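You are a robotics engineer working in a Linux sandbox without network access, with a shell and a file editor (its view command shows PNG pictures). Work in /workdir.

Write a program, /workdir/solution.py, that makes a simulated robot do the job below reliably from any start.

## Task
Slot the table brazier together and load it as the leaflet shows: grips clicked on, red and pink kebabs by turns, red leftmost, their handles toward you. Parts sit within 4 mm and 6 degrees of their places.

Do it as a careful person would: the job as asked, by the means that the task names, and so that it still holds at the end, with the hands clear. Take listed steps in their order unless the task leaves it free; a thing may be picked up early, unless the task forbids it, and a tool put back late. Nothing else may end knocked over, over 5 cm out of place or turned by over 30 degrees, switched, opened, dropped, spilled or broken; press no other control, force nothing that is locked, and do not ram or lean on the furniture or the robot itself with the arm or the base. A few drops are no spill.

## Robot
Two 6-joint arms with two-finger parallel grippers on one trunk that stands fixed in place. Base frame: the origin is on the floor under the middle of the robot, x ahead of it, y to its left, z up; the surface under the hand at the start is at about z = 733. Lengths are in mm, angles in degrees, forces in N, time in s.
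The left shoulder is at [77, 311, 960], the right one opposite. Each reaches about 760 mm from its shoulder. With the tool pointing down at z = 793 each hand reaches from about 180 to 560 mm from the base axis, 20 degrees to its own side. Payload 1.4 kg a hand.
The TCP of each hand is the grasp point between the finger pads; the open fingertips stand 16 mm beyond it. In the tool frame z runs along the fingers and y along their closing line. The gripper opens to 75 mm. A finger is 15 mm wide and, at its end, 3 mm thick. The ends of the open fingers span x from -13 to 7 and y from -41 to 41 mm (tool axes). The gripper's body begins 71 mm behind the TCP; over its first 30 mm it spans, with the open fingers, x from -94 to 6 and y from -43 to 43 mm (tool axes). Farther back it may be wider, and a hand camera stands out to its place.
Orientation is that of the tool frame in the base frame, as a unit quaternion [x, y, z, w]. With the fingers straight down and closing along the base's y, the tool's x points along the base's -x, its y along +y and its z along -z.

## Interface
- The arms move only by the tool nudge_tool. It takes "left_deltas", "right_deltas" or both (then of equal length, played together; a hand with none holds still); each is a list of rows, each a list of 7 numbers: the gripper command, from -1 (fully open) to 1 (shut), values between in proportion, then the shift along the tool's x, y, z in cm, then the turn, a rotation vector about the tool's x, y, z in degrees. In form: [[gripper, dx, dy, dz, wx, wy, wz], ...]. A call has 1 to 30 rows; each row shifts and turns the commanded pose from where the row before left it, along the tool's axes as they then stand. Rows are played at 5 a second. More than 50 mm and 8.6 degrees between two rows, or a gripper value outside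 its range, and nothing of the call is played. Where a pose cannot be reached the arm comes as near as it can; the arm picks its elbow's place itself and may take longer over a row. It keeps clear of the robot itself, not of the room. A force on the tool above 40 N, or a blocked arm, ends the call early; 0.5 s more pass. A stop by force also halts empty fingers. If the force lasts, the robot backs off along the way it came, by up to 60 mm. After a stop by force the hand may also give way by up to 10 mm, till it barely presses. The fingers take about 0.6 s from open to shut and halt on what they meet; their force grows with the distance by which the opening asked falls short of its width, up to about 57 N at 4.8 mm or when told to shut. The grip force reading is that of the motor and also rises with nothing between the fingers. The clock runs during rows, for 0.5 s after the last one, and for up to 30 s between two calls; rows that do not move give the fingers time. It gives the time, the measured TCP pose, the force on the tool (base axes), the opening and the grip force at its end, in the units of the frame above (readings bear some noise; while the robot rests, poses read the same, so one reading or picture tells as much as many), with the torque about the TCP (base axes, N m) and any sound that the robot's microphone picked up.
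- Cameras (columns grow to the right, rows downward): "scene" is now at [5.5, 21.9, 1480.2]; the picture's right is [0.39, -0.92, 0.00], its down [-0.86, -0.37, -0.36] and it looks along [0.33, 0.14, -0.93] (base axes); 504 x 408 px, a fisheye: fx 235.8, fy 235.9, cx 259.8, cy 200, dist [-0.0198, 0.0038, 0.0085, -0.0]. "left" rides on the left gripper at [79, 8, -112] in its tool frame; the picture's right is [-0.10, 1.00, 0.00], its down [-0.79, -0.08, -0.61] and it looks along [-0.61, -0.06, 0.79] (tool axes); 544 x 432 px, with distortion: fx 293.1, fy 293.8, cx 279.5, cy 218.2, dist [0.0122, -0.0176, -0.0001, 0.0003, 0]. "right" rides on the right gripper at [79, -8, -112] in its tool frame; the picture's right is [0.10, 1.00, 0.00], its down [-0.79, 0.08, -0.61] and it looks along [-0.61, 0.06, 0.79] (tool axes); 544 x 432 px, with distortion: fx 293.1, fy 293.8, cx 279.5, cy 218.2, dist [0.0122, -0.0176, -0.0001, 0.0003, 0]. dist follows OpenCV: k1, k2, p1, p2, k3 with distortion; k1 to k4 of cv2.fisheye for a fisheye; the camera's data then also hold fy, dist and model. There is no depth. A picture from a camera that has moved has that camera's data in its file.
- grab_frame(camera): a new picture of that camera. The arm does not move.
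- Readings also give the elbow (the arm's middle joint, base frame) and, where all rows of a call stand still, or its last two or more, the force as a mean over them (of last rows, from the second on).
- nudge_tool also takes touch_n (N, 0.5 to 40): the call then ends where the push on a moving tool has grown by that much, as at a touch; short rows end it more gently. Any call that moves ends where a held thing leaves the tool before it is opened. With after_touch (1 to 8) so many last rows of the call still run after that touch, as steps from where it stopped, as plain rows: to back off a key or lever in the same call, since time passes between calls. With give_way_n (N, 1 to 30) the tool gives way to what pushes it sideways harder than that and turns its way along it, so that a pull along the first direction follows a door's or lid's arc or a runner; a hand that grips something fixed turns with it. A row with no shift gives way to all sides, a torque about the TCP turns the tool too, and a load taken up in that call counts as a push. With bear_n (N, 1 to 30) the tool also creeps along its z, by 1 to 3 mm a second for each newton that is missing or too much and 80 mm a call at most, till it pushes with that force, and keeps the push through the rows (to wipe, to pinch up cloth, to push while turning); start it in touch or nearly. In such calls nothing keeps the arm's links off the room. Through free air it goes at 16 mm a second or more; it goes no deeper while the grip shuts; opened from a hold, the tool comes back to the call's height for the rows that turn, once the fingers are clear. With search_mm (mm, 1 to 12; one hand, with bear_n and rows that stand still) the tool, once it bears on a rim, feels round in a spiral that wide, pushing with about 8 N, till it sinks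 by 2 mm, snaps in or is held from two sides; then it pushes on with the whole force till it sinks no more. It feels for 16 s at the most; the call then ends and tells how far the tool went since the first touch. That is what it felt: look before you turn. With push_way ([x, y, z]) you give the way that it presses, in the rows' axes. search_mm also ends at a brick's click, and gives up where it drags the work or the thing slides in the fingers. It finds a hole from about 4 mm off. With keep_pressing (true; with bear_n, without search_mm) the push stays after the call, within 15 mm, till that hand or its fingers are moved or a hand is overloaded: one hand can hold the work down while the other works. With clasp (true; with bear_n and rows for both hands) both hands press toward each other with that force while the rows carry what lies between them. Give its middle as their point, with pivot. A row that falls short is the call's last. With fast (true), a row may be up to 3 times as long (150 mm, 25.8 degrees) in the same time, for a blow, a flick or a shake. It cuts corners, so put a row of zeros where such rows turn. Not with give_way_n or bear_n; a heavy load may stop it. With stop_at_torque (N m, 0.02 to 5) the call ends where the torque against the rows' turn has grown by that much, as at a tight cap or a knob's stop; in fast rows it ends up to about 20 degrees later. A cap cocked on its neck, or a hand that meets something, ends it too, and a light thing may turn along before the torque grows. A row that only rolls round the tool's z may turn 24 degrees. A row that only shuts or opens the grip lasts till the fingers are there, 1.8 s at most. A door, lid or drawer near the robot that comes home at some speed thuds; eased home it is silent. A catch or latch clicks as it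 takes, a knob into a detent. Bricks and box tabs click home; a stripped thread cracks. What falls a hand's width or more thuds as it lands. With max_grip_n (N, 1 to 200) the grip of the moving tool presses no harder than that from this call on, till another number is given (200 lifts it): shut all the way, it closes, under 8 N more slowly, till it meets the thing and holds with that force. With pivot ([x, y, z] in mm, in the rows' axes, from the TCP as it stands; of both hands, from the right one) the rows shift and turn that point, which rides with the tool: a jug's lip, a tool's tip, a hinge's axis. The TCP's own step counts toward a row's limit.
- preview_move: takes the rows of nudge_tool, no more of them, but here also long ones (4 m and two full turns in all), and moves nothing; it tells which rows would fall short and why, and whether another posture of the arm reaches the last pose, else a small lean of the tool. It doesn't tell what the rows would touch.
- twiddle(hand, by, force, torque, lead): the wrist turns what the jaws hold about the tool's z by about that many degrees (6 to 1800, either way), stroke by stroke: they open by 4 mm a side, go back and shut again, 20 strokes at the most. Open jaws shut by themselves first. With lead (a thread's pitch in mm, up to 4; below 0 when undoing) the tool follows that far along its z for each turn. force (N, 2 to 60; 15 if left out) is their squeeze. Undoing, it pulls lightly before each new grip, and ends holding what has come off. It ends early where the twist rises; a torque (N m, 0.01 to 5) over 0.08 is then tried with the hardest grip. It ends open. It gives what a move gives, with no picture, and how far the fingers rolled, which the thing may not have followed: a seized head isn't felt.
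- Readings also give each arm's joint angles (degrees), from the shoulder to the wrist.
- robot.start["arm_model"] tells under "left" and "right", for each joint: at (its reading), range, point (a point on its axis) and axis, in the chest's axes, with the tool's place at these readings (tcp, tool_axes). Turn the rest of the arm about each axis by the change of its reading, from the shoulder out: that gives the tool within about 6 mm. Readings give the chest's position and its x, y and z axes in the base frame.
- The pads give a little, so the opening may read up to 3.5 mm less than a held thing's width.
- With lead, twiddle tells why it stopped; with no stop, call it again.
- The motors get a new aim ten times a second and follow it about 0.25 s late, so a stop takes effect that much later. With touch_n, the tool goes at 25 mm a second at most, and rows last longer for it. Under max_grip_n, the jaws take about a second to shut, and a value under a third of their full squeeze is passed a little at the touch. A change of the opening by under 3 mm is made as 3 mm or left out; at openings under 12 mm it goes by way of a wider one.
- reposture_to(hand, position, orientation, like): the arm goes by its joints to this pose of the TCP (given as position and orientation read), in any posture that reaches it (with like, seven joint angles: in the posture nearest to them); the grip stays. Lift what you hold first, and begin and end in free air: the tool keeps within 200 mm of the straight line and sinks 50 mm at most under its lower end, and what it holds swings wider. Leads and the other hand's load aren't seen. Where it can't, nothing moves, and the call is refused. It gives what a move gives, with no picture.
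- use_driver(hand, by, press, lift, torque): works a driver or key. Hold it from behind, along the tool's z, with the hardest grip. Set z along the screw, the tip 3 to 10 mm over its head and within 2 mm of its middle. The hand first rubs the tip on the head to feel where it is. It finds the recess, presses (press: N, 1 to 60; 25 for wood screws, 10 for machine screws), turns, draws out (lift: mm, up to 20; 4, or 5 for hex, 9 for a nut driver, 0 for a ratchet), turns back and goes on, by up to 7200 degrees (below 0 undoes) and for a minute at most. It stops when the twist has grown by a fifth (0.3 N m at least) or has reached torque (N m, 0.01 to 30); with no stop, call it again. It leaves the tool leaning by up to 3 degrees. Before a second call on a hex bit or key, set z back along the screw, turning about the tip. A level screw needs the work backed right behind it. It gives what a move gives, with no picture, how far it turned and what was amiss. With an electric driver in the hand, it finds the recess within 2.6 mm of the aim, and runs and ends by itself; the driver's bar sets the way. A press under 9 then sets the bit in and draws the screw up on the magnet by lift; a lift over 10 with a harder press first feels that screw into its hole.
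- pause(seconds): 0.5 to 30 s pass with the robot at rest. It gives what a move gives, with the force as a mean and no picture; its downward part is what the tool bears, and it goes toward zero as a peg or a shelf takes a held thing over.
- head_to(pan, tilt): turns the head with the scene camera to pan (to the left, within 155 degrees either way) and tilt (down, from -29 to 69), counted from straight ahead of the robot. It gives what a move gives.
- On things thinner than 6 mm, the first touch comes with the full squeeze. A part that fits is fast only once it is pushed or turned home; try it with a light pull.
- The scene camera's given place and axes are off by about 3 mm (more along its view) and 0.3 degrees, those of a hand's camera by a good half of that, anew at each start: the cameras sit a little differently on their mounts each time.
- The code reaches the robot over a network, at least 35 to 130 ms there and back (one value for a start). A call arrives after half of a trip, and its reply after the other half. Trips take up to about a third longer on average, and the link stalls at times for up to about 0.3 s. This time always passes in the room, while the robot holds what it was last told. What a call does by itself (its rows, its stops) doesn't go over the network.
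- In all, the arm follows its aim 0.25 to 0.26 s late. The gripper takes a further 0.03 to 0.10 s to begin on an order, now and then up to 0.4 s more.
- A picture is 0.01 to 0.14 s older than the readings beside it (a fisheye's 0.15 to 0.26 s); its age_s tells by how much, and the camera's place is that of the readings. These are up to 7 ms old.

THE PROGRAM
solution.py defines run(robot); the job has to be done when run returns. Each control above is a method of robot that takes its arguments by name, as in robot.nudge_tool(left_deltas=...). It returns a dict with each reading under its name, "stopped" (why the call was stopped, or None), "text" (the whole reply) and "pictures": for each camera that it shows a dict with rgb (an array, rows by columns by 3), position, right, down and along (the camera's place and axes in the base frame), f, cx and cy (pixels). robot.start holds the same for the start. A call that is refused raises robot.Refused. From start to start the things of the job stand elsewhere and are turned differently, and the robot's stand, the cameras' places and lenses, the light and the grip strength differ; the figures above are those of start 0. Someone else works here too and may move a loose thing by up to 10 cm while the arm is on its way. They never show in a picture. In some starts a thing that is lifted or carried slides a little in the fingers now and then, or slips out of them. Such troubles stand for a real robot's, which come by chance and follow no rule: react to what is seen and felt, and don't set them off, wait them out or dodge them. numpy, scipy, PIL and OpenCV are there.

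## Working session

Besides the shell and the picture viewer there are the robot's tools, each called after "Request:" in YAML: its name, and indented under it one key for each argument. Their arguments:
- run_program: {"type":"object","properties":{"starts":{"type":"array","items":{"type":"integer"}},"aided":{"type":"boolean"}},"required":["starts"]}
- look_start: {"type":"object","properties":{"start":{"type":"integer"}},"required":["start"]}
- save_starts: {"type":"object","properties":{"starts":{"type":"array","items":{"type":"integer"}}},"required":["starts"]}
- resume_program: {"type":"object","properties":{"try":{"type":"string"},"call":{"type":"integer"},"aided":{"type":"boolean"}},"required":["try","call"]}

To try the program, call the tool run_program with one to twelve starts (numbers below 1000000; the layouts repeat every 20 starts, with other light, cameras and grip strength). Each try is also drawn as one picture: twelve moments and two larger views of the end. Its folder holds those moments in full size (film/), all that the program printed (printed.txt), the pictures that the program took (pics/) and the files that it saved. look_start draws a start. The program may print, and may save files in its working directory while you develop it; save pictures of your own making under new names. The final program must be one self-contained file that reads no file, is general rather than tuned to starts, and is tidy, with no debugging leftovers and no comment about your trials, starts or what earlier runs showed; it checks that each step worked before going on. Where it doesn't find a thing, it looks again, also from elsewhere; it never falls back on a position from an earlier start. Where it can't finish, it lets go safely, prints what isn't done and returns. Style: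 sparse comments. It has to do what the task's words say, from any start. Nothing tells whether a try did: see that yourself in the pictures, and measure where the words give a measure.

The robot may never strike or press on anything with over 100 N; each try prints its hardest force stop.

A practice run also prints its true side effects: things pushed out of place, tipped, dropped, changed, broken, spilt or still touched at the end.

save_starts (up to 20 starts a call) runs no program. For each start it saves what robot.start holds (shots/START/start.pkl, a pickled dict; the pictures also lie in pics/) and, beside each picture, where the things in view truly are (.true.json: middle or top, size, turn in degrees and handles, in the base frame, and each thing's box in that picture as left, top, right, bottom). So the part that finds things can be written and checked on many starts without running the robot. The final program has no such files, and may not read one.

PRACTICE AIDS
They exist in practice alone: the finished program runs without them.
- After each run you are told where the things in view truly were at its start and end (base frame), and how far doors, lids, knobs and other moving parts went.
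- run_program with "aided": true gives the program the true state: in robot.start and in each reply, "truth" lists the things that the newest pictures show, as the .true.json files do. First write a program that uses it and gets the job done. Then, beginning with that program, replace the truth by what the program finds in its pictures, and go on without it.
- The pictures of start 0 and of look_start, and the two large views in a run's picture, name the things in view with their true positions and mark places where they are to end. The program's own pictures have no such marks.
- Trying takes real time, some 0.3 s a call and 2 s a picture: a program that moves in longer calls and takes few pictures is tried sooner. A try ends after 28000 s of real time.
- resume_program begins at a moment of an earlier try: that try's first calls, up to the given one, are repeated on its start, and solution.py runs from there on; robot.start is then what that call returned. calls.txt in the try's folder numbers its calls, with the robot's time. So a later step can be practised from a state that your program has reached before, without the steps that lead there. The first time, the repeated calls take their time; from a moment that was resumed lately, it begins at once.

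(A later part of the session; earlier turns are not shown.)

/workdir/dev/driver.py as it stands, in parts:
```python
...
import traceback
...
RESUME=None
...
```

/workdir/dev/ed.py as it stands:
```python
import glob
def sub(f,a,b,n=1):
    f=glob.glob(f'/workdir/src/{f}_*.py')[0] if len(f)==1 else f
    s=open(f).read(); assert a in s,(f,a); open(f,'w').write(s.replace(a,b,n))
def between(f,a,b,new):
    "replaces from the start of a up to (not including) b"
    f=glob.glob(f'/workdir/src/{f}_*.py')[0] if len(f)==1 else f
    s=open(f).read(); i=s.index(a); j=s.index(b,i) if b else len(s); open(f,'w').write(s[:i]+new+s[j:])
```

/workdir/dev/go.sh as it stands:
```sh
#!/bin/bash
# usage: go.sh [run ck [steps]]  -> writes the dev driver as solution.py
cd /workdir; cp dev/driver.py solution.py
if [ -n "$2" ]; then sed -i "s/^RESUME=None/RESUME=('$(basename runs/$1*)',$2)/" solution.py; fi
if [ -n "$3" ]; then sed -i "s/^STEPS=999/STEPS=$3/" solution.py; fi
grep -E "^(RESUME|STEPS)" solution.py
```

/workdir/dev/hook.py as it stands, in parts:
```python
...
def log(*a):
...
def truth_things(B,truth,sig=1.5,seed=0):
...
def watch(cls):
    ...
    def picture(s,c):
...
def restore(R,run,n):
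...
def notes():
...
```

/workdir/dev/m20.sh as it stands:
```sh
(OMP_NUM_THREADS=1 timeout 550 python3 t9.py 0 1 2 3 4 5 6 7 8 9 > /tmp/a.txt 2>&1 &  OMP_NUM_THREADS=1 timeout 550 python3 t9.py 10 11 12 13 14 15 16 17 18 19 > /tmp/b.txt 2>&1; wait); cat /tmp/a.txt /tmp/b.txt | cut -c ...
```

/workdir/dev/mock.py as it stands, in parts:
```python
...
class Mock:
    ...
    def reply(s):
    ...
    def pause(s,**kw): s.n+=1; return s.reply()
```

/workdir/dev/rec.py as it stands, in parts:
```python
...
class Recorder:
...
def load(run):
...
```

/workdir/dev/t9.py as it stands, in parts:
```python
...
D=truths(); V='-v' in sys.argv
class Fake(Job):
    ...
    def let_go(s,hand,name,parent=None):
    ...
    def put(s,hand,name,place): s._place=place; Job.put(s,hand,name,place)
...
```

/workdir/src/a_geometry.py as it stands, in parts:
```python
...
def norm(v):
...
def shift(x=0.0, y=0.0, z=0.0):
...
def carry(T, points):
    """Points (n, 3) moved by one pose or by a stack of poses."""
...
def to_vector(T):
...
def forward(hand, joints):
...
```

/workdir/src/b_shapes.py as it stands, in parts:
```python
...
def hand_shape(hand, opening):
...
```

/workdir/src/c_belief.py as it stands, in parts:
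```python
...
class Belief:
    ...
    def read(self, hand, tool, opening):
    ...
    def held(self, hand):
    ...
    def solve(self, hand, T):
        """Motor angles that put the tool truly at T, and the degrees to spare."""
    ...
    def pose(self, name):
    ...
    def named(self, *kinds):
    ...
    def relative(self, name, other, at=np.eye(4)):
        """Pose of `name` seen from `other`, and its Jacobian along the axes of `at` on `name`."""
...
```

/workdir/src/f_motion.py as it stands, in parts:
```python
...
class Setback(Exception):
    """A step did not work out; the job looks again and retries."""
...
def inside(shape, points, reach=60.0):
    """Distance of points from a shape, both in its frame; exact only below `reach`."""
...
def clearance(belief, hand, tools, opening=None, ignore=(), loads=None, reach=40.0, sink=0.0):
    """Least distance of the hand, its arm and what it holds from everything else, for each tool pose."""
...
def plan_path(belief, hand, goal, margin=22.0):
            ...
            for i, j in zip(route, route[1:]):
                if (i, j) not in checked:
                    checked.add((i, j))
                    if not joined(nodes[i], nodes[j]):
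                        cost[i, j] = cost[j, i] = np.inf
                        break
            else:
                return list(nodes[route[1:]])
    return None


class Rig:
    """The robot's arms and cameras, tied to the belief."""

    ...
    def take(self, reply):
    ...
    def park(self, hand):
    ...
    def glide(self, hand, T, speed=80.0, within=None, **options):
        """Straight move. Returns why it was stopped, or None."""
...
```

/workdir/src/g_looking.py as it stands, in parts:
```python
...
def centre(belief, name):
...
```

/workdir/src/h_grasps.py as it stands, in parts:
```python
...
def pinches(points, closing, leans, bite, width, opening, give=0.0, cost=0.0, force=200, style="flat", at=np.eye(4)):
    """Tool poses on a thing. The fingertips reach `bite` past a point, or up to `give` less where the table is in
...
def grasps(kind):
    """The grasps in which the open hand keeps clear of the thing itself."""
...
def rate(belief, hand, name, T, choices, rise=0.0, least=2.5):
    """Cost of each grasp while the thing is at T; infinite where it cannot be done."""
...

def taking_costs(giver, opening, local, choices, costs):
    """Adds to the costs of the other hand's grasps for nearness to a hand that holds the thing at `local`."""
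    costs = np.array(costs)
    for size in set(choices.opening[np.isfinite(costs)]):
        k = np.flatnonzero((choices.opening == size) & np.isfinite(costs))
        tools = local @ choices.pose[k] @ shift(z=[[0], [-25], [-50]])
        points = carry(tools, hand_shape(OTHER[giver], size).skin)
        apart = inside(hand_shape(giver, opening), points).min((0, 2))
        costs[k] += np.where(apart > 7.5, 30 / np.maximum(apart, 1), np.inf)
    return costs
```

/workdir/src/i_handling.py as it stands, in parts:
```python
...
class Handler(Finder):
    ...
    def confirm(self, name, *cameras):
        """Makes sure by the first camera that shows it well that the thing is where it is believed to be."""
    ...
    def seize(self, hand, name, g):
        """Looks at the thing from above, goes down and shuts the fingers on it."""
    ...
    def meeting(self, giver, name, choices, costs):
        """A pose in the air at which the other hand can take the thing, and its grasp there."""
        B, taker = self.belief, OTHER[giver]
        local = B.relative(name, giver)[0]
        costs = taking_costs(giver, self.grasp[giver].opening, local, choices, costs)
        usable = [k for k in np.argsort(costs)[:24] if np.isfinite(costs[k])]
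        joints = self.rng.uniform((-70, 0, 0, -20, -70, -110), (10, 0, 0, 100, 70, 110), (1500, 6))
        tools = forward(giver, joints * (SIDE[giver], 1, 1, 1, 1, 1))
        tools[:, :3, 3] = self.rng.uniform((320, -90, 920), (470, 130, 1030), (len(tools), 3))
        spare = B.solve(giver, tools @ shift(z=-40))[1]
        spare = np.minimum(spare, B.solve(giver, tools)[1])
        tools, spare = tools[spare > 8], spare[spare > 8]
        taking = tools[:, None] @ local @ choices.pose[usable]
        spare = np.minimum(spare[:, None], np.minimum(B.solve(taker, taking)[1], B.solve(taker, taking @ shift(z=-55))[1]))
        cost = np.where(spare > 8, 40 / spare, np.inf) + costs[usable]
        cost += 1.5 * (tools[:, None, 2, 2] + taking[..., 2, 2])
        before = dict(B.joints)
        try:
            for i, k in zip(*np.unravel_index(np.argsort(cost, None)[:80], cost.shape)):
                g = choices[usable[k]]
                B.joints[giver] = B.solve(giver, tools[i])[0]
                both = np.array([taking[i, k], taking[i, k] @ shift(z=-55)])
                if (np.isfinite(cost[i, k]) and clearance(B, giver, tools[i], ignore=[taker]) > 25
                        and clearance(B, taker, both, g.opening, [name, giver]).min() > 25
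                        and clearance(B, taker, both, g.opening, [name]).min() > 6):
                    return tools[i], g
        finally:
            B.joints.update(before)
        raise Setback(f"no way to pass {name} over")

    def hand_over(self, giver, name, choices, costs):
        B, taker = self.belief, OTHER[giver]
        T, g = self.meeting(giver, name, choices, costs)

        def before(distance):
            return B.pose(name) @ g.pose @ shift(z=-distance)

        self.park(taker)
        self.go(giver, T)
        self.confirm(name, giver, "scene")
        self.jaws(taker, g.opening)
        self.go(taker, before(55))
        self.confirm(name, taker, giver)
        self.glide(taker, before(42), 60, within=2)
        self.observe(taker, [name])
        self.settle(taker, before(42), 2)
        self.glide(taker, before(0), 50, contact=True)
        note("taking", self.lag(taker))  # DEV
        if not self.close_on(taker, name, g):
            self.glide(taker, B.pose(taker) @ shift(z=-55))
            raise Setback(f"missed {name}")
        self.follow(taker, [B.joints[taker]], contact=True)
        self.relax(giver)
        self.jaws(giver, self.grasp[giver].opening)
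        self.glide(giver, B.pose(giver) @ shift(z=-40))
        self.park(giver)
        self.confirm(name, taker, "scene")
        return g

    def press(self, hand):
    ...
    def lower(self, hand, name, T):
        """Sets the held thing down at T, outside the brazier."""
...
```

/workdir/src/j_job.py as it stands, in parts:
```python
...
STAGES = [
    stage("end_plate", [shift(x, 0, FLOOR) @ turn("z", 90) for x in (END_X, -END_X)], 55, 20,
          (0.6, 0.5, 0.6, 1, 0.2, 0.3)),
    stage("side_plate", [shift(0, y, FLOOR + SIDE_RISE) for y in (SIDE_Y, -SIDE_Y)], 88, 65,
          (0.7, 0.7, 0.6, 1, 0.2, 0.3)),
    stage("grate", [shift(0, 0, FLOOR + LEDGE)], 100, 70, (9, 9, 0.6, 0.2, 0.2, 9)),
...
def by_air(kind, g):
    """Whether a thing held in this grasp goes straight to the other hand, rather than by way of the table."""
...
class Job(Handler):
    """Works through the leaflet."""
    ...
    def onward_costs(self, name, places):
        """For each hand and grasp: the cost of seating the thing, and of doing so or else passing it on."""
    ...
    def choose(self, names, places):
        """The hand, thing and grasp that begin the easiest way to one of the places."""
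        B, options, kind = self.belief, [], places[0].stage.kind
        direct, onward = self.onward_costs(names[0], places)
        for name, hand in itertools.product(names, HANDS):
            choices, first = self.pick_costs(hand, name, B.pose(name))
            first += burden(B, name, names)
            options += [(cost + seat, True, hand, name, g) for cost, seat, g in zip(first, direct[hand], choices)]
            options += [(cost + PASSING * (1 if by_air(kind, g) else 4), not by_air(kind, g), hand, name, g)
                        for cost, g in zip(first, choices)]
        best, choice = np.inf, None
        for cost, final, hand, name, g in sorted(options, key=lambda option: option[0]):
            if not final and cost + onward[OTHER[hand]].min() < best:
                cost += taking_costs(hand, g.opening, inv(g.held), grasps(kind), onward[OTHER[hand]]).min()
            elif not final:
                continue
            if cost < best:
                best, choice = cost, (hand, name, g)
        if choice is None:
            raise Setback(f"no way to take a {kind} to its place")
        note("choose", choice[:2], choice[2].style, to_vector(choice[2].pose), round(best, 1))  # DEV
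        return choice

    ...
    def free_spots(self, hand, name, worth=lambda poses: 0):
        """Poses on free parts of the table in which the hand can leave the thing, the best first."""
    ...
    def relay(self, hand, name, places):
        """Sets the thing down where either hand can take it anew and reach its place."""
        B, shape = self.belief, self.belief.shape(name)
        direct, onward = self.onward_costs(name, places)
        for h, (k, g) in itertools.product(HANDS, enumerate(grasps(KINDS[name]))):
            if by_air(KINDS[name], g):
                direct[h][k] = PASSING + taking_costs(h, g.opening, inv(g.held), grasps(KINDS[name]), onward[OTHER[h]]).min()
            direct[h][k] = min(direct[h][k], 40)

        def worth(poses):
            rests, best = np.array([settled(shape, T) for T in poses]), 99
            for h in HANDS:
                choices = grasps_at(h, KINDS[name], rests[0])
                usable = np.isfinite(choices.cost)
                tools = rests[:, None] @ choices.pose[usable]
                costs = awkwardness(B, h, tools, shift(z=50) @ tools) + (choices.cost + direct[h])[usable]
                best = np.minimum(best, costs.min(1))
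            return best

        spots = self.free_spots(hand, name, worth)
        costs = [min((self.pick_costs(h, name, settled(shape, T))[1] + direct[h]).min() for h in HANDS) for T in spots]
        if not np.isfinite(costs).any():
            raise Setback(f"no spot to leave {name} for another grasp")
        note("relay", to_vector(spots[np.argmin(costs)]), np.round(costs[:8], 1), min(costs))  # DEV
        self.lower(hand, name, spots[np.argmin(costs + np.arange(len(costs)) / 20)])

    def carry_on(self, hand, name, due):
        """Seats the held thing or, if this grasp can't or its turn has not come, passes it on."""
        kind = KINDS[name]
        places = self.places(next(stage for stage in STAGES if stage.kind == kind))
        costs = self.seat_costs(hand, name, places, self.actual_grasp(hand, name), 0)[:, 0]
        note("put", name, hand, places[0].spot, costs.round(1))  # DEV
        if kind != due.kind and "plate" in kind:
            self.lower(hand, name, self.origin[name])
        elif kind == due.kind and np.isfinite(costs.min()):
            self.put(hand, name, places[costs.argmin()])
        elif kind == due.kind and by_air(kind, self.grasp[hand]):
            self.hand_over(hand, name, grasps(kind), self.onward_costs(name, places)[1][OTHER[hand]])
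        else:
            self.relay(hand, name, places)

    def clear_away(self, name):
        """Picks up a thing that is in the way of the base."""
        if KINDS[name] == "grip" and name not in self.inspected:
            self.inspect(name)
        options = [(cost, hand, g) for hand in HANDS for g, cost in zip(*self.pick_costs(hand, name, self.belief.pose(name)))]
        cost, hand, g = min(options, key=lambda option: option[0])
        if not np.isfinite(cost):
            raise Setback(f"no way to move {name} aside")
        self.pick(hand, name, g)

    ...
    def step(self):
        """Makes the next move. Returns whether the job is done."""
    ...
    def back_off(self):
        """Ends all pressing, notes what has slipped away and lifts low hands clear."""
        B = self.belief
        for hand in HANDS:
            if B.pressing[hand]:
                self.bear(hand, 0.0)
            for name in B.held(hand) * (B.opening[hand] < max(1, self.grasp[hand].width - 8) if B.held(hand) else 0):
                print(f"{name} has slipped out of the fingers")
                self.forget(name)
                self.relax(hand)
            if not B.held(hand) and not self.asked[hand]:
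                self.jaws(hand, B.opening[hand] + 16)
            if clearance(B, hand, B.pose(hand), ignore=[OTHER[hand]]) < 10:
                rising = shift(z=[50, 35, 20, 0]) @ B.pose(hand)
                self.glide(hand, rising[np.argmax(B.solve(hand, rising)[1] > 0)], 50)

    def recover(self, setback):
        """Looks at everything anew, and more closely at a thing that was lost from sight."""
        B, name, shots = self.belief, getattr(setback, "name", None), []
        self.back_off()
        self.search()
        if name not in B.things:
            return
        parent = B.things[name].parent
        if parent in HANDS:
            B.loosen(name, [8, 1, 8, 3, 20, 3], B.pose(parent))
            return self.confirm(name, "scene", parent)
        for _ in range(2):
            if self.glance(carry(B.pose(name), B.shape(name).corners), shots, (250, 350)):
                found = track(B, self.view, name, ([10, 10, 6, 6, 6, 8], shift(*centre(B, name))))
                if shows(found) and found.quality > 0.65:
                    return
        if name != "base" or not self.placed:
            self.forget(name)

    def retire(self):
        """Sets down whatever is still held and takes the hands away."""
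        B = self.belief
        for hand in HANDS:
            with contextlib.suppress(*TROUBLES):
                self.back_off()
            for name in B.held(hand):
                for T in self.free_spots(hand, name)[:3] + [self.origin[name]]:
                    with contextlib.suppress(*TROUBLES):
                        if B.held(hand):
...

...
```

```bash
cd /workdir/dev; cat > t29.py <<'E'
import sys; sys.argv=['x']
from t9 import *
for s in (7,17):
    R=Fake(Mock(s)); B=R.belief; truth_things(B,D[s]); R.pics=0; R.story=''; R.calibrated=set(HANDS); R.inspected=set(B.things)
    for k in HANDS: R.park(k)
    try:
        for k in range(70):
            if R.step(): break
    except Setback as e: print(e)
    giver=[h for h in HANDS if B.held(h)][0]; name=B.held(giver)[0]; taker=OTHER[giver]
    places=R.places(STAGES[4]); choices=grasps('grip'); costs=R.onward_costs(name,places)[1][taker]
    local=B.relative(name,giver)[0]
    print(giver,'top in tool',local[:3,2],costs[:18])
    costs = taking_costs(giver, R.grasp[giver].opening, local, choices, costs); print(costs[:18])
    usable = [k for k in np.argsort(costs)[:24] if np.isfinite(costs[k])]
    joints = R.rng.uniform((-70, 0, 0, -20, -70, -110), (10, 0, 0, 100, 70, 110), (6000, 6))
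    tools = forward(giver, joints * (SIDE[giver], 1, 1, 1, 1, 1))
    tools[:, :3, 3] = R.rng.uniform((320, -90, 920), (470, 130, 1030), (len(tools), 3))
    spare = np.minimum(B.solve(giver, tools @ shift(z=-40))[1], B.solve(giver, tools)[1])
    tools, spare = tools[spare > 8], spare[spare > 8]
    taking = tools[:, None] @ local @ choices.pose[usable]
    spare = np.minimum(spare[:, None], np.minimum(B.solve(taker, taking)[1], B.solve(taker, taking @ shift(z=-55))[1]))
    cost = np.where(spare > 8, 40 / spare, np.inf) + costs[usable]
    cost += 1.5 * (tools[:, None, 2, 2] + taking[..., 2, 2]); print(np.isfinite(cost).sum())
    out=[]
    for i, k in zip(*np.unravel_index(np.argsort(cost, None)[:400], cost.shape)):
        g = choices[usable[k]]
        B.joints[giver] = B.solve(giver, tools[i])[0]
        both = np.array([taking[i, k], taking[i, k] @ shift(z=-55)])
        if np.isfinite(cost[i,k]): out.append((usable[k],clearance(B, giver, tools[i], ignore=[taker]),clearance(B, taker, both, g.opening, [name, giver]).min(),clearance(B, taker, both, g.opening, [name]).min()))
    out=np.array(out); print(np.percentile(out,[10,50,90,100],axis=0), ((out[:,1]>25)&(out[:,2]>25)&(out[:,3]>6)).nonzero())
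E
OMP_NUM_THREADS=1 python3 t29.py
```

```text
no way to pass grip2 over
right top in tool [-1. -0. -0.] [1.2 0.7 0.4 0.4 1.  inf inf inf inf 1.2 0.7 0.4 0.4 1.  inf inf inf inf]
[inf inf 4.1 inf inf inf inf inf inf inf inf 4.1 inf inf inf inf inf inf]
741
[[11.  40.  40.   4.4]
 [11.  40.  40.   4.4]
 [11.  40.  40.   4.4]
 [11.  40.  40.   4.4]] (array([], dtype=int64),)
no way to pass grip1 over
right top in tool [-1. -0.  0.] [ 1.4  2.  12.8 12.8 12.8 12.8 12.8 12.8 12.8  1.4  2.  12.8 12.8 12.8 12.8 12.8 12.8 12.8]
[ inf  inf 16.5  inf  inf  inf  inf  inf  inf  inf  inf 16.5  inf  inf  inf  inf  inf  inf]
789
[[11.  40.  40.   4.4]
 [11.  40.  40.   4.4]
 [11.  40.  40.   4.4]
 [11.  40.  40.   4.4]] (array([], dtype=int64),)
```

```bash
cd /workdir/dev; cat > /tmp/e.py <<'E'
from ed import *
between('h','def taking_costs',None,'''def taking_costs(giver, grasp, local, choices, costs):
    """Adds to the costs of the other hand's grasps for nearness to a hand that holds the thing at `local`."""
    costs = np.array(costs)
    for size in set(choices.opening[np.isfinite(costs)]):
        k = np.flatnonzero((choices.opening == size) & np.isfinite(costs))
        tools = local @ choices.pose[k] @ shift(z=[[0], [-25], [-50]])
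        points = carry(tools, hand_shape(OTHER[giver], size).skin)
        apart = np.min([inside(hand_shape(giver, w), points).min((0, 2)) for w in (grasp.width, grasp.opening)], 0)
        costs[k] += np.where(apart > 7.5, 30 / np.maximum(apart, 1), np.inf)
    return costs
''')
sub('i','taking_costs(giver, self.grasp[giver].opening, local','taking_costs(giver, self.grasp[giver], local')
sub('j','taking_costs(hand, g.opening, inv','taking_costs(hand, g, inv')
sub('j','taking_costs(h, g.opening, inv','taking_costs(h, g, inv')
sub('i','''        raise Setback(f"no way to pass {name} over")

    def hand_over(self, giver, name, choices, costs):
        B, taker = self.belief, OTHER[giver]
        T, g = self.meeting(giver, name, choices, costs)
''','''        return None

    def hand_over(self, giver, name, T, g):
        B, taker = self.belief, OTHER[giver]
''')
sub('i','''        self.confirm(name, taker, "scene")
        return g
''','''        self.confirm(name, taker, "scene")
''')
sub('i','its grasp there."""','its grasp there; or None."""')
between('j','        if kind != due.kind and "plate" in kind:','    def clear_away','''        if kind == due.kind and np.isfinite(costs.min()):
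            return self.put(hand, name, places[costs.argmin()])
        if kind == due.kind and by_air(kind, self.grasp[hand]):
            meeting = self.meeting(hand, name, grasps(kind), self.onward_costs(name, places)[1][OTHER[hand]])
            if meeting:
                return self.hand_over(hand, name, *meeting)
            self.setbacks += 1
        if "plate" in kind:
            return self.lower(hand, name, self.origin[name])
        return self.relay(hand, name, places)

''')
sub('j','''                for T in self.free_spots(hand, name)[:3] + [self.origin[name]]:
''','''                spots = self.free_spots(hand, name)[:3]
                spots.insert(0 if "plate" in name else 3, self.origin[name])
                for T in spots:
''')
sub('j','''        if name not in B.things:
            return
        parent''','''        if name not in B.things:
            return
        if KINDS[name] == "grip":
            self.inspected.discard(name)
        parent''')
E
python3 /tmp/e.py; cp /tmp/e.py . ; python3 e.py 2>&1 | tail -1; grep -n "inspected" ../src/*.py | wc -l; bash m20.sh
```

```text
8
0 [494.  94.] 2 L_L0 LR1 L0 L1 L0 L0 L1 RL0 RL1 L0 R1 R2 R0 R1 R2  calls 291 pics 89 17s
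1 [466.6 -73.5] 0 R_R_R_R_L0 LR1 L0 R1 L0 L0 R1 R0 LR1 R0 R1 R2 R0 R1 R2  calls 322 pics 95 26s
2 [454.  22.] -1 L0 LR1 L0 L1 L0 L0 R1 RL0 R1 R0 R1 R2 R0 R1 R2  calls 253 pics 83 13s
3 [513.  92.] 5 L0 LR1 L0 L1 L0 L0 L1 RL0 RL_R1 R0 R1 R2 R0 R1 R2  calls 283 pics 91 15s
4 [465. 123.] -1 L0 LR1 L0 L1 L0 L0 L1 R_RL0 R_RL1 L0 L1 R2 L0 R1 R2  calls 299 pics 95 22s
5 [483.  -2.] -1 L0 LR1 L0 L1 L0 L0 R1 RL0 RL_R1 R0 R1 R2 R0 R1 R2  calls 304 pics 91 16s
6 [488.  82.] -1 L0 LR1 L0 L1 L0 L0 L1 RL0 RL1 L0 R1 R2 R0 R1 R2  calls 272 pics 87 15s
7 [501.6 161.6] 12 L_L_L0 L1 L0 L1 L0 L0 L1 L_RL0 R_RL1 L0 R1 R2 R0 R1 R2  calls 349 pics 95 23s
8 [519.  -0.] 12 L0 LR1 L0 L1 L0 L0 L1 RL0 LR1 R0 R1 R2 R0 R1 R2  calls 285 pics 87 14s
9 [500.6  54.6] 12 R_L_R_L0 LR1 L0 L1 L0 L0 L_L1 RL0 RL_R1 R0 R1 R2 R0 R1 R2  calls 346 pics 103 29s
10 [439. 113.] -3 L0 L1 L0 L1 L0 L0 L1 RL0 LR1 L0 R1 R2 R_L0 R1 R2  calls 267 pics 87 16s
11 [503.7 102.4] 5 L_L_L0 LR1 L0 L1 L0 L0 L1 L0 LR1 L0 R1 R2 R0 R1 R2  calls 292 pics 89 23s
12 [465.3   7.5] -4 L_L0 LR1 L0 L1 L_L0 L0 R1 RL0 R_LR1 R0 R1 R2 R0 R1 R2  calls 311 pics 97 24s
13 [493.  84.] -1 L0 LR1 L0 L1 L0 L0 L1 L0 R_LR1 L0 R1 R2 R0 R1 R2  calls 274 pics 87 16s
14 [507. 110.] 2 L0 L1 L0 L1 L0 L0 L1 L0 RL1 L0 R1 R2 R0 R1 R2  calls 255 pics 79 13s
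15 [499.9  59.2] 13 L_L_L_L0 LR1 L0 L1 L0 L0 L1 RL0 R1 R0 R1 R2 R0 R1 R2  calls 316 pics 89 16s
16 [507.7  65.6] 11 L_LR0 LR1 L0 L1 L0 L0 L1 L0 R1 R0 R1 R2 R0 R1 R2  calls 268 pics 85 14s
17 [491.  90.] 4 LRL0 LR1 L0 L1 L0 L0 R_L1 RL0 R_LR1 L0 R1 R2 R0 R1 R2  calls 324 pics 103 24s
18 [506.7 -12.3] -11 L_R_R_L0 LR1 L0 LR1 L0 R0 R1 RL0 R1 R0 R1 R2 R0 R1 R2  calls 315 pics 97 28s
19 [512.   65.8] 12 L_L0 LR1 L0 L1 L0 L0 L1 RL0 R1 R0 R1 R2 R0 R1 R2  calls 261 pics 85 14sTraceback (most recent call last):
  File "/tmp/e.py", line 1, in <module>
    from ed import *
ModuleNotFoundError: No module named 'ed'
```

```bash
cd /workdir/dev; cat > build.py <<'E'
import glob,re
parts=[]
for f in sorted(glob.glob('/workdir/src/?_*.py')):
    parts.append('\n'.join(l for l in open(f).read().split('\n') if '# DEV' not in l).strip('\n'))
s='\n\n\n'.join(parts)+'\n'
open('/workdir/solution.py','w').write(s)
compile(s,'solution.py','exec')
print(len(s.split('\n')),'lines; long:',[i+1 for i,l in enumerate(s.split('\n')) if len(l)>120], re.findall(r'\bnote\(|FILLS|GRIPS',s))
E
python3 build.py; bash go.sh 028 268; grep -n "CHECKPOINT" ../runs/028*/dev.log | tail -12 | cut -c1-80
```

```text
2395 lines; long: [702, 805, 838, 1017, 1112, 1114, 1182, 1690, 1712, 1852, 2249] []
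RESUME=('028_start27',268)
STEPS=999
211:CHECKPOINT 296 Q2 clock 500 B:4/1 G:4/0 S1:3/1 S2:3/0 r1:3/0 r2:4/0 r3:3/0 p
216:CHECKPOINT 305 Q2 clock 513 B:3/1 G:4/0 S1:3/1 S2:3/0 r1:3/0 r2:4/0 r3:3/0 p
223:CHECKPOINT 313 Q2 clock 524 B:3/1 G:4/0 S1:3/1 S2:3/0 r1:3/0 r2:4/0 r3:3/0 p
228:CHECKPOINT 323 Q2 clock 540 B:3/1 G:4/0 S1:3/1 S2:2/0 r1:3/0 r2:4/0 r3:3/0 p
235:CHECKPOINT 332 Q2 clock 550 B:3/1 G:4/0 S1:3/1 S2:2/0 r1:3/0 r2:4/0 r3:3/0 p
266:CHECKPOINT 346 Q2 clock 572 B:3/1 G:4/0 S1:3/1 S2:2/0 r1:3/0 r2:4/0 r3:3/0 p
292:CHECKPOINT 357 Q2 clock 594 B:3/1 G:4/0 S1:3/1 S2:2/0 r1:3/0 r2:4/0 r3:3/0 p
318:CHECKPOINT 368 Q2 clock 613 B:3/1 G:4/0 S1:3/1 S2:2/0 r1:3/0 r2:4/0 r3:3/0 p
344:CHECKPOINT 379 Q2 clock 633 B:3/1 G:4/0 S1:3/1 S2:2/0 r1:3/0 r2:4/0 r3:3/0 p
370:CHECKPOINT 390 Q2 clock 649 B:3/1 G:4/0 S1:3/1 S2:2/0 r1:3/0 r2:4/0 r3:3/0 p
396:CHECKPOINT 401 Q2 clock 665 B:3/1 G:4/0 S1:3/1 S2:2/0 r1:3/0 r2:4/0 r3:3/0 p
420:CHECKPOINT 408 end t=641
```

Request:
resume_program:
  try: "028_start27"
  call: 268
  aided: true

```text
start 27: the program ran to its end; ended at 690 s after 147 calls; force stops 0; side effects: none; picture: runs/031_start27/film.png
truly, at the start (base frame, mm): brazier base middle [487.0, 194.0, 747.0], turned -178.0 degrees; brazier end plate middle [500.0, 480.0, 801.0], turned -90.0 degrees; notched side plate middle [390.0, 480.0, 776.0], turned -90.0 degrees; brazier end plate middle [555.0, 480.0, 801.0], turned -90.0 degrees; notched side plate middle [445.0, 480.0, 776.0], turned -90.0 degrees; coal grate middle [267.0, 498.0, 749.0], turned -84.0 degrees; charcoal briquette middle [242.0, 286.0, 749.0], turned 60.0 degrees; charcoal briquette middle [286.0, 174.0, 749.0], turned -96.0 degrees; lamb cube kebab middle [429.0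, -104.0, 751.0], turned -73.0 degrees; minced kebab middle [456.0, -194.0, 751.0], turned -73.0 degrees; lamb cube kebab middle [443.0, -149.0, 751.0], turned -73.0 degrees; minced kebab middle [496.0, -329.0, 751.0], turned -73.0 degrees; lamb cube kebab middle [483.0, -284.0, 751.0], turned -73.0 degrees; minced kebab middle [469.0, -239.0, 751.0], turned -73.0 degrees; wooden carrying grip middle [275.0, 77.0, 739.0], turned 93.0 degrees; wooden carrying grip middle [235.0, -214.0, 739.0], turned 100.0 degrees
truly, at the end (base frame, mm): brazier base middle [433.0, 144.0, 747.0], turned 103.0 degrees; notched side plate middle [370.0, 129.0, 808.0], turned 103.0 degrees; brazier end plate middle [462.0, 26.0, 804.0], turned -167.0 degrees; notched side plate middle [497.0, 159.0, 808.0], turned 103.0 degrees; coal grate middle [433.0, 145.0, 791.0], turned -76.0 degrees; charcoal briquette middle [449.0, 78.0, 795.0], turned -77.0 degrees; charcoal briquette middle [418.0, 211.0, 795.0], turned -76.0 degrees; lamb cube kebab middle [471.0, 179.0, 858.0], turned 85.0 degrees; minced kebab middle [456.0, -194.0, 751.0], turned -73.0 degrees; lamb cube kebab middle [443.0, -149.0, 751.0], turned -73.0 degrees; minced kebab middle [496.0, -329.0, 751.0], turned -73.0 degrees; lamb cube kebab middle [483.0, -284.0, 751.0], turned -73.0 degrees; minced kebab middle [469.0, -239.0, 751.0], turned -73.0 degrees; wooden carrying grip middle [461.0, 26.0, 863.0], turned -167.0 degrees; enamel kebab tray middle [463.0, -217.0, 739.0], turned -73.0 degrees
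setback: the move was stopped
```

```bash
cd /workdir; python3 dev/lg.py 031 | head -120
```

```text
CK 268 Q2 clock 441 t=347
  unsure grip1 []
  pocket grip1 [((0.35), (-0.15)), ((0.68), (-0.71))]
  unsure grip2 [((0.35), (-0.15)), ((0.68), (-0.71))]
  pocket grip2 [((0.25), (0.0)), ((0.69), (-0.9))]
  choose ('left', 'grip1') width [0. 11.2 13. 90. 0. 0. ] 24.4
  at grasp [0.7 -0.3 -0.2]
  closed 25.0 [0. -1.2 -0.3 0.1 0.1 0.2]
  in hand 25.0 [0. 0. -0.5 0. -0.1 0.1]
CK 288 Q2 clock 481 t=376
  put grip1 left ('grip', 0) [inf inf]
  relay [280.3 -37.2 739.1 89.4 10.3 10.2] [9.2 9.1 9.1 11.6 9.1 9.1 9.1 10.9] 9.08528450225079
CK 296 Q2 clock 494 t=392
  choose ('right', 'grip1') ends [0. 11.4 10. 69.3 -69.3 69.3] 9.1
  at grasp [0.3 0.9 0.6]
  closed 59.0 [0.2 0.8 0.7 -0.2 -0.1 0.3]
  in hand 59.0 [-0.2 -0.1 0.7 0. -0.2 0. ]
CK 307 Q2 clock 517 t=407
  put grip1 right ('grip', 0) [inf inf]
  taking [-0. 1.3 1.6]
  closed 12.2 [1.3 0.1 1.6 -0.1 -0. -0.2]
CK 323 Q2 clock 543 g1:3/1/10 t=434
  put grip1 left ('grip', 0) [0.4 inf]
  blind [-1.2 -0.5 24.8 -0.2 -0. -0.2]
  mouth [-0.8 -0.5 25.7 -0.1 -0.5 -0.1] [0.3 0.3 0.3 0.4 0.5 0.4]
  down 6 [0.3 0.1 13.5 0.4 0.2 0. ] [-0.4 -0. 7.5]
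  down 6 [-0.6 -0.5 13.9 0. 0.8 -0.4] [0.1 0.6 8. ]
  down 6 [-1. -0.2 14.1 0.3 0.7 -0.2] [0.6 0.5 8.2]
  blind [-0.5 -0. 25.2 0.1 0.3 -0.2]
  mouth [0.5 0.3 24.9 0.1 -0.3 -0.2] [0.3 0.3 0.3 0.3 0.4 0.4]
  down 6 [1.7 0.5 12.2 0.3 -0.3 -0.2] [-1.5 -0.6 6.1]
  down 6 [1.1 1.2 13.5 0.5 0.1 -0.3] [-0.9 -1.2 7.6]
  down 6 [0.2 0.3 6.1 -0. -0.3 -0.1] [-0.1 -0.3 0.1]
  down -3 [0.1 0.4 -1.2 0. 0.1 -0.1] [-0.1 -0.4 1.8]
  placed [-0.1 0. 0.2 0.9 -0.1 -0. ]
CK 344 g1 clock 584 t=490
  choose ('right', 'grip2') width [0. 11.3 13. 0. 127.3 -127.3] 24.6
  at grasp [-1.1 -0.7 -0.6]
  closed 25.0 [-0. -0.1 -0.8 -0.1 0.1 -0.1]
  in hand 25.0 [-0.6 -0. -1.5 -0. 0. 0.1]
CK 355 g1 clock 599 t=501
  put grip2 right ('grip', 1) [inf inf]
  relay [272.2 -44.5 739.2 89.2 13.5 13.2] [11.1 40.5 9.7 40.5 9.7 9.5 40.9 40.4] 9.2204633566628
CK 363 g1 clock 612 t=518
  choose ('right', 'grip2') ends [0. 11.4 10. 69.3 -69.3 69.3] 9.3
  at grasp [0.2 -0.1 -0.2]
  closed 59.0 [-0.5 0. -0.4 0. 0. -0.1]
  in hand 59.0 [0.7 -0.1 0.3 0.1 0.3 -0.2]
CK 372 g1 clock 625 t=527
  put grip2 right ('grip', 1) [inf inf]
  taking [0.8 -1.4 1.3]
  closed 12.2 [0.8 0.2 -1.2 0.3 0.1 0.1]
CK 388 g1 clock 651 g2:2/0/25 t=557
  put grip2 left ('grip', 1) [0.7 inf]
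  blind [-0.4 0.8 23.2 -0.1 -0.3 0.1]
  mouth [-0.6 1.1 23.4 -0. -0.8 -0. ] [0.4 0.3 0.4 0.4 0.5 0.4]
  down 6 [0.2 -0.5 5.2 0.1 0.1 0.1] [-0.3 0.3 -0.8]
  down -3 [-0.3 0.3 -0.2 0.3 0.3 0. ] [0.3 -0.2 2.9]
  press 6 [459.4 21.8 874.1 -19.4 157.6 3.2] [0.3 -0.2 2.9] [2.8, -3.4, 7.4]
  press 0.0 [457.6 22.5 870.7 -19.4 158. 3.6] [-0.6 0.2 0.8] [-4.1, 3.4, 7.7]
  placed [-0.6 0.3 0.7 0.8 -0. -0.1]
CK 403 g2 clock 670 t=584
  choose ('left', 'red_kebab3') flat [-115. 0. 10.6 0. 164. 0. ] 2.6
  at grasp [-0.2 1. -2.5]
  closed 15.1 [0.5 0.4 -1.3 -0.2 -0. 0. ]
  in hand 15.1 [-2.5 0.2 -1.5 0. 11.6 -0.2]
CK 414 g2 clock 685 t=595
  put red_kebab3 left ('red_kebab', 0) [1.7]
  !! f_motion.Setback: the move was stopped carry_on:261 put:190 go:261 travel:253
  !! TypeError: can't multiply sequence by non-int of type 'numpy.bool' back_off:352
CK 415 end t=603
```

View /workdir/runs/031_start27/film.png

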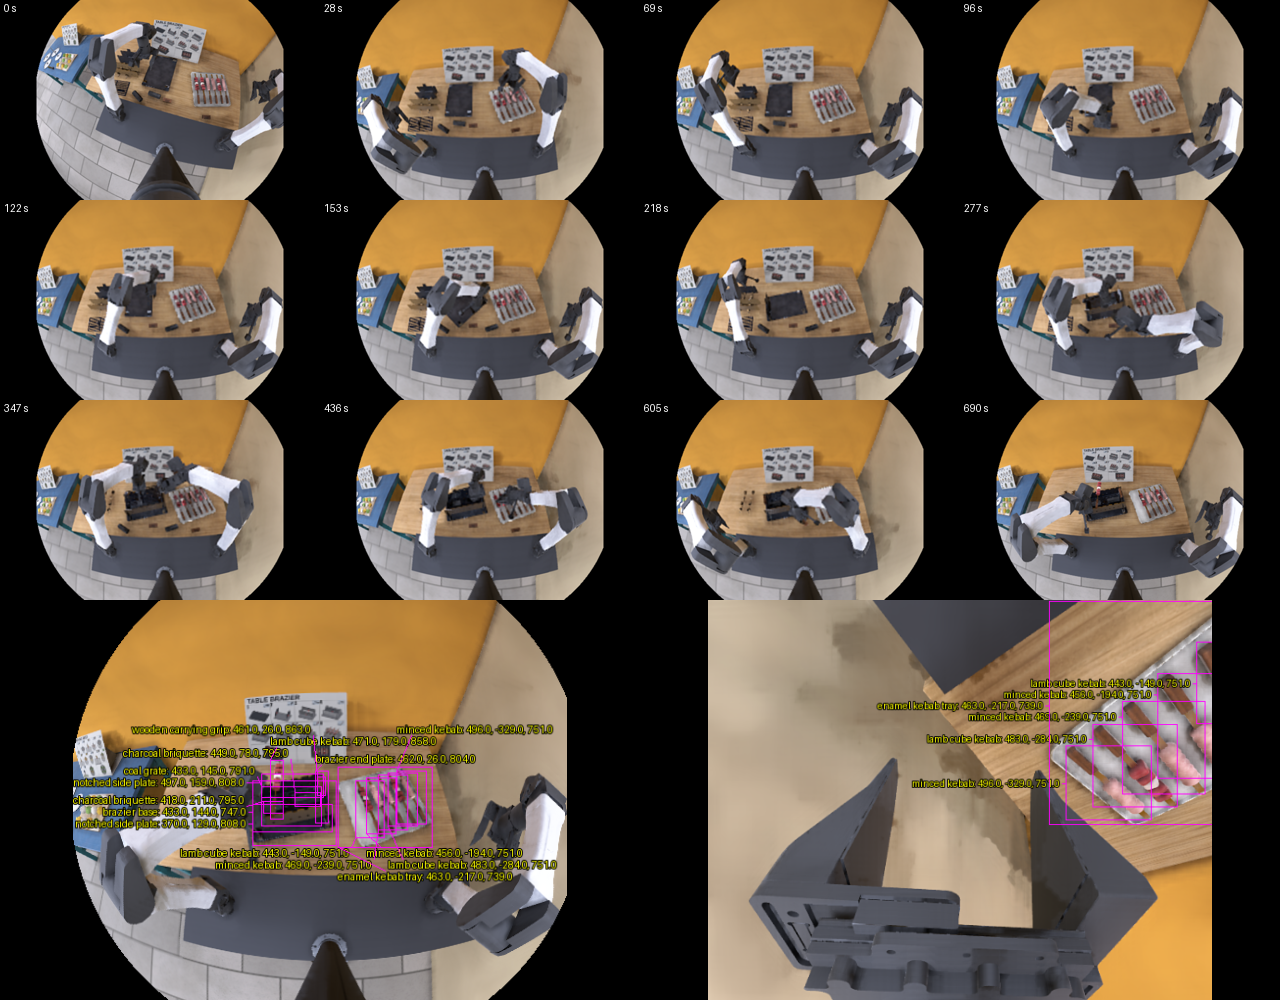

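```bash
cd /workdir/dev; python3 - <<'E'
from rec import load
import numpy as np
L=load('/workdir/runs/031_start27')
for n,name,kw,r in L:
    if n>=408:
        print(n,name,{k:(len(v) if isinstance(v,list) else v) for k,v in kw.items()},r.get('stopped'),r.get('left_position'),r.get('left_grip_width'),r.get('left_gripper_force'),r.get('left_wrist_force'),r.get('heard'))
        if n>=414: print(r['text'][:600])
        if name=='grab_frame': print([(t['name'],t['centre'],t['yaw'],t['tilt']) for t in r['truth'] if 'lamb' in t['name']])
E
python3 show.py 031 414 -s 1.5
```

```text
408 nudge_tool {'left_deltas': 2} None [350.9, -141.0, 805.0] 30.2 0.1 [-0.4, 0.1, 1.3] None
409 nudge_tool {'left_deltas': 2} None [348.4, -139.3, 799.6] 30.2 0.0 [4.6, -7.0, -0.6] None
410 nudge_tool {'left_deltas': 3} None [349.4, -139.5, 779.2] 30.2 0.1 [-5.0, 5.7, 0.9] None
411 nudge_tool {'left_deltas': 3} None [349.4, -139.1, 766.3] 30.2 0.0 [-0.1, -0.1, -1.4] None
412 nudge_tool {'left_deltas': 1, 'max_grip_n': np.float64(15.0)} None [350.6, -140.2, 767.7] 15.1 9.8 [3.7, -7.7, 0.5] None
413 nudge_tool {'left_deltas': 7} None [350.7, -139.2, 809.1] 15.1 10.0 [0.2, -0.7, -3.5] None
414 grab_frame {'camera': 'left'} None None None None None None
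taken
[('lamb cube kebab', [426.0, -106.0, 771.0], -74.0, 14), ('lamb cube kebab', [443.0, -149.0, 751.0], -73.0, 0), ('lamb cube kebab', [483.0, -284.0, 751.0], -73.0, 0)]
415 nudge_tool {'left_deltas': 19} stopped in row 19 (left hand): the held thing left the tool; the commanded pose is now the measured one [303.4, 202.8, 900.6] 0.0 1.7 [-0.2, -0.3, -0.5] None
clock: 690.3
left_position: [303.4, 202.8, 900.6]
left_orientation: [-0.121, 0.956, 0.018, 0.266]
left_wrist_force: [-0.2, -0.3, -0.5]
left_torque: [0.06, 0.0, -0.06]
left_grip_width: 0.0
left_gripper_force: 1.7
left_joint angles: [28.0, -14.8, 0.0, 137.6, 32.3, 109.0, 38.1]
left_elbow: [18.1, 322.1, 1215.0]
right_position: [166.4, -396.8, 1002.7]
right_orientation: [0.357, 0.932, -0.02, 0.055]
right_wrist_force: [0.1, -0.1, 0.5]
right_torque: [-0.01, -0.01, 0.0]
right_grip_width: 74.9
right_gripper_force: 0.0
right_joint angles: [-42.3, -24.2, 0.0, 117.6, 80.0, 89.9, -0.4]
right_elbow: [-5.0,
```

View /workdir/v/o.png

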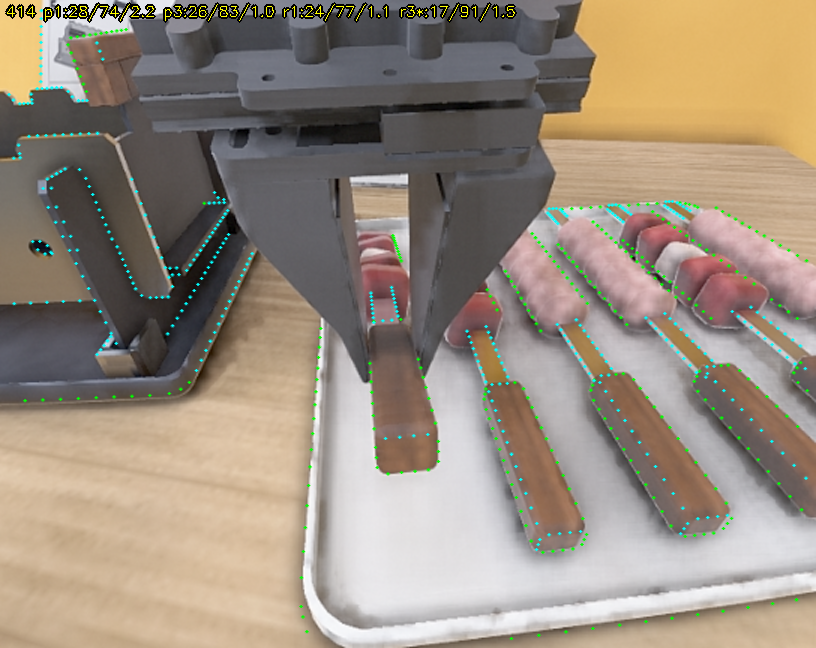

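```bash
cd /workdir; grep -ril "broke\|crush\|spoil" runs/*/*.txt runs/*/*.json 2>/dev/null | head; ls runs | tail -14; ls runs/031_start27; grep -l "red_kebab" runs/*/dev.log; for f in $(grep -l "put red_kebab\|'red_kebab" runs/*/dev.log); do echo $f; grep -A14 "choose.*red_kebab" $f | cut -c1-170 | head -30; done
```

```text
025_start16
025_start17
025_start2
025_start6
026_start0
026_start17
026_start18
026_start2
026_start6
027_start7
028_start27
029_start27
030_start27
031_start27
calls.txt
ck268.pk
ck288.pk
ck296.pk
ck307.pk
ck323.pk
ck344.pk
ck355.pk
ck363.pk
ck372.pk
ck388.pk
ck403.pk
ck414.pk
ck415.pk
dev.log
film
film.png
log.pkl
obs
pics
printed.txt
solution.py
runs/023_start19/dev.log
runs/028_start27/dev.log
runs/031_start27/dev.log
runs/023_start19/dev.log
    choose ('right', 'red_kebab3') flat [-113.5    0.    10.9    0.   172.     0. ] 1.4
  [296] R p1:27/85/2.9 r2:22/89/0.7 p2:23/63/1.0 r3*:24/94/0.6
    at grasp [0.  0.4 0.2]
    closed 12.1 [-0.7  0.2 -0.5 -0.2 -0.1 -0.1]
  [302] R p1:29/79/2.3 p2:25/73/1.0 r2:24/85/1.1 r3*:15/72/1.4
    in hand 12.1 [-2.8 -0.3  3.   1.1 -4.   0.2]
[([504.0, -218.0, 751.0], -84.0, 0), ([509.0, -265.0, 751.0], -84.0, 0), ([522.0, -406.0, 790.0], -85.0, 1)]
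CHECKPOINT 302 red_kebab t=148
    put red_kebab3 right ('red_kebab', 0) [0.4 inf inf]
  [304] R S1:54/89/1.7 r1:20/58/0.5 E1:16/98/1.2 r3*:15/68/1.2 B*:18/90/1.3
    blind [-0.2 -0.4 16.1 -0.   0.2 -0.2]
  [307] L S1:35/87/1.5 E2:11/90/1.1 p2:10/80/0.1 r3*:23/80/2.9 B*:4/77/0.2
  [308] R S1:52/83/1.4 g1:16/94/0.8 r1:16/66/0.5 r3*:15/69/0.8 B*:18/90/1.3
    mouth [-3.3  0.5  9.4 -0.2  4.9  0.4] [0.3 0.5 0.5 0.7 0.3 0.2]
    down -3 [-0.  -1.3 -1.7 -0.1  0.1 -0.2] [ 0.2 -1.   1.5]
--
    choose ('right', 'red_kebab2') flat [-115.     0.    10.6    0.   164.     0. ] 2.2
  [318] R p3:29/82/0.5 p1:24/61/0.6 T:16/78/0.5 r2*:24/92/0.9
    at grasp [ 0.4  0.7 -0.7]
    closed 12.5 [ 0.2 -0.4 -1.  -0.  -0.1  0.3]
  [323] R p3:31/85/1.3 p1:28/72/0.4 T:18/71/0.3 r2*:15/78/2.4
    in hand 12.5 [-2.7  0.1  7.4  0.1 -9.   1.3]
[([504.0, -218.0, 751.0], -84.0, 0), ([509.0, -263.0, 790.0], -84.0, 1), ([481.0, -2.0, 839.0], -85.0, 0)]
CHECKPOINT 323 red_kebab t=185
Traceback (most recent call last):
  File "solution.py", line 14, in run
    checkpoint(R,st.kind); R.advance(st); log(tr(R,KEY[st.kind]))
                           ~~~~~~~~~^^^^
  File "/workdir/src/j_job.py", line 176, in advance
    return self.hand_over(hand, name, grasps(stage.kind), self.onward_costs(name, places)[1][OTHER[hand]])
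runs/031_start27/dev.log
    choose ('left', 'red_kebab3') flat [-115.     0.    10.6    0.   164.     0. ] 2.6
  [407] L p1:28/84/1.6 p3:23/88/0.6 r1:23/72/0.7 r3*:24/92/0.4
    at grasp [-0.2  1.  -2.5]
    closed 15.1 [ 0.5  0.4 -1.3 -0.2 -0.   0. ]
  [414] L p1:28/74/2.2 p3:26/83/1.0 r1:24/77/1.1 r3*:17/91/1.5
    in hand 15.1 [-2.5  0.2 -1.5  0.  11.6 -0.2]
CHECKPOINT 414 g2 clock 685 B:4/1 G:4/0 S1:3/0 S2:3/1 r1:3/0 r2:4/0 r3:6/1 p1:3/0 p2:5/0 p3:4/0 Q1:4/0 Q2:4/1 g1:4/0/1 g2:4/1/0 E1:3/1/1 E2:4/1/0 t=595
    put red_kebab3 left ('red_kebab', 0) [1.7]
    Traceback (most recent call last):
  File "/workdir/src/j_job.py", line 406, in work
    if self.step():
       ~~~~~~~~~^^
  File "solution.py", line 14, in step
    return Job.step(s)
           ~~~~~~~~^^^
```

```bash
cd /workdir; grep -n CHECKPOINT runs/028*/dev.log | head -3 | cut -c1-60; cat > dev/x_kebab.py <<'E'
import sys; sys.path[:0]=['/workdir/src','/workdir/dev']
import traceback
from j_job import *
from hook import *
notes(); watch(Watcher)
def run(robot):
    R=Job(Recorder(robot)); restore(R,'028_start27',41); B=R.belief
    names=sorted(B.named('red_kebab','pink_kebab'),key=lambda n:-B.pose(n)[1,3])
    for name,(F,bite,lean) in zip(names,TRIALS):
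        try:
            hand='right'
            G=np.array(pinches([(-112,0,0)],Y_AXIS,[lean,-lean],bite,15,30,force=F),GRASP).view(np.recarray)
            c=rate(B,hand,name,B.pose(name),G); g=G[np.argmin(c)]
            T0=B.pose(name)
            R.seize(hand,name,g); T=B.pose(hand); log(name,F,bite,lean,c,'tool z',T[:3,2],'w',B.opening[hand],R.reply['right_gripper_force'],to_vector(B.relative(name,hand,g.pose)[0]))
            def tilt():
                R.picture('scene'); p=centre(B,name); t=min((t for t in R.robot.truth if 'kebab' in t['name'] and 'tray' not in t['name']),key=lambda t:norm(p-t['centre'])); return t['centre'],t['tilt']
            R.glide(hand,shift(z=50)@T,50); log('  lifted',tilt(),B.opening[hand],R.reply['right_gripper_force'])
            R.glide(hand,shift(z=130)@T,150); R.glide(hand,shift(0,60,130)@T,150); R.glide(hand,shift(z=60)@T,150);R.take(R.robot.pause(seconds=10)); log('  shaken',tilt(),B.opening[hand],R.reply['right_gripper_force'])
            R.glide(hand,shift(z=10)@T,50,within=1.5); R.glide(hand,T,40,contact=True); R.let_go(hand,name); R.glide(hand,shift(z=60)@T)
        except Exception: log(traceback.format_exc())
    R.park('right')
TRIALS=[(20,10,16),(26,10,16),(32,10,16),(38,10,16),(44,10,16),(20,10,36)]
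E
cp dev/x_kebab.py solution.py; sed -i 's/for name in B.held(hand) \* (B.opening\[hand\] < max(1, self.grasp\[hand\].width - 8) if B.held(hand) else 0):/for name in [name for name in B.held(hand) if B.opening[hand] < max(1, self.grasp[hand].width - 8)]:/' src/j_job.py; grep -n "max(1, self.grasp" src/j_job.py
```

```text
1:CHECKPOINT 0  clock 0  t=0
20:CHECKPOINT 41  clock 84 B:3/0 G:5/0 S1:4/0 S2:4/0 r1:3/0 
27:CHECKPOINT 50  clock 102 B:3/0 G:5/0 S1:4/0 S2:4/0 r1:3/0
352:            for name in [name for name in B.held(hand) if B.opening[hand] < max(1, self.grasp[hand].width - 8)]:
```

Request:
resume_program:
  try: "028_start27"
  call: 41
  aided: true

```text
start 27: the program ran to its end; ended at 171 s after 58 calls; force stops 0; side effects: mangal minced broken; mangal cubed broken; mangal minced broken; picture: runs/032_start27/film.png
truly, at the start (base frame, mm): brazier base middle [487.0, 194.0, 747.0], turned -178.0 degrees; brazier end plate middle [500.0, 480.0, 801.0], turned -90.0 degrees; notched side plate middle [390.0, 480.0, 776.0], turned -90.0 degrees; brazier end plate middle [555.0, 480.0, 801.0], turned -90.0 degrees; notched side plate middle [445.0, 480.0, 776.0], turned -90.0 degrees; coal grate middle [267.0, 498.0, 749.0], turned -84.0 degrees; charcoal briquette middle [242.0, 286.0, 749.0], turned 60.0 degrees; charcoal briquette middle [286.0, 174.0, 749.0], turned -96.0 degrees; lamb cube kebab middle [429.0, -104.0, 751.0], turned -73.0 degrees; minced kebab middle [456.0, -194.0, 751.0], turned -73.0 degrees; lamb cube kebab middle [443.0, -149.0, 751.0], turned -73.0 degrees; minced kebab middle [496.0, -329.0, 751.0], turned -73.0 degrees; lamb cube kebab middle [483.0, -284.0, 751.0], turned -73.0 degrees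; minced kebab middle [469.0, -239.0, 751.0], turned -73.0 degrees; wooden carrying grip middle [275.0, 77.0, 739.0], turned 93.0 degrees; wooden carrying grip middle [235.0, -214.0, 739.0], turned 100.0 degrees
truly, at the end (base frame, mm): brazier base middle [487.0, 194.0, 747.0], turned -178.0 degrees; brazier end plate middle [500.0, 480.0, 801.0], turned -90.0 degrees; notched side plate middle [390.0, 480.0, 776.0], turned -90.0 degrees; brazier end plate middle [555.0, 480.0, 801.0], turned -90.0 degrees; notched side plate middle [445.0, 480.0, 776.0], turned -90.0 degrees; coal grate middle [267.0, 498.0, 749.0], turned -84.0 degrees; charcoal briquette middle [242.0, 286.0, 749.0], turned 60.0 degrees; charcoal briquette middle [286.0, 174.0, 749.0], turned -96.0 degrees; lamb cube kebab middle [429.0, -104.0, 751.0], turned -73.0 degrees; minced kebab middle [455.0, -195.0, 751.0], turned -74.0 degrees; lamb cube kebab middle [442.0, -149.0, 751.0], turned -73.0 degrees; minced kebab middle [496.0, -329.0, 751.0], turned -73.0 degrees; lamb cube kebab middle [483.0, -283.0, 751.0], turned -73.0 degrees; minced kebab middle [469.0, -240.0, 751.0], turned -73.0 degrees; wooden carrying grip middle [275.0, 77.0, 739.0], turned 93.0 degrees; wooden carrying grip middle [235.0, -214.0, 739.0], turned 100.0 degrees
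```

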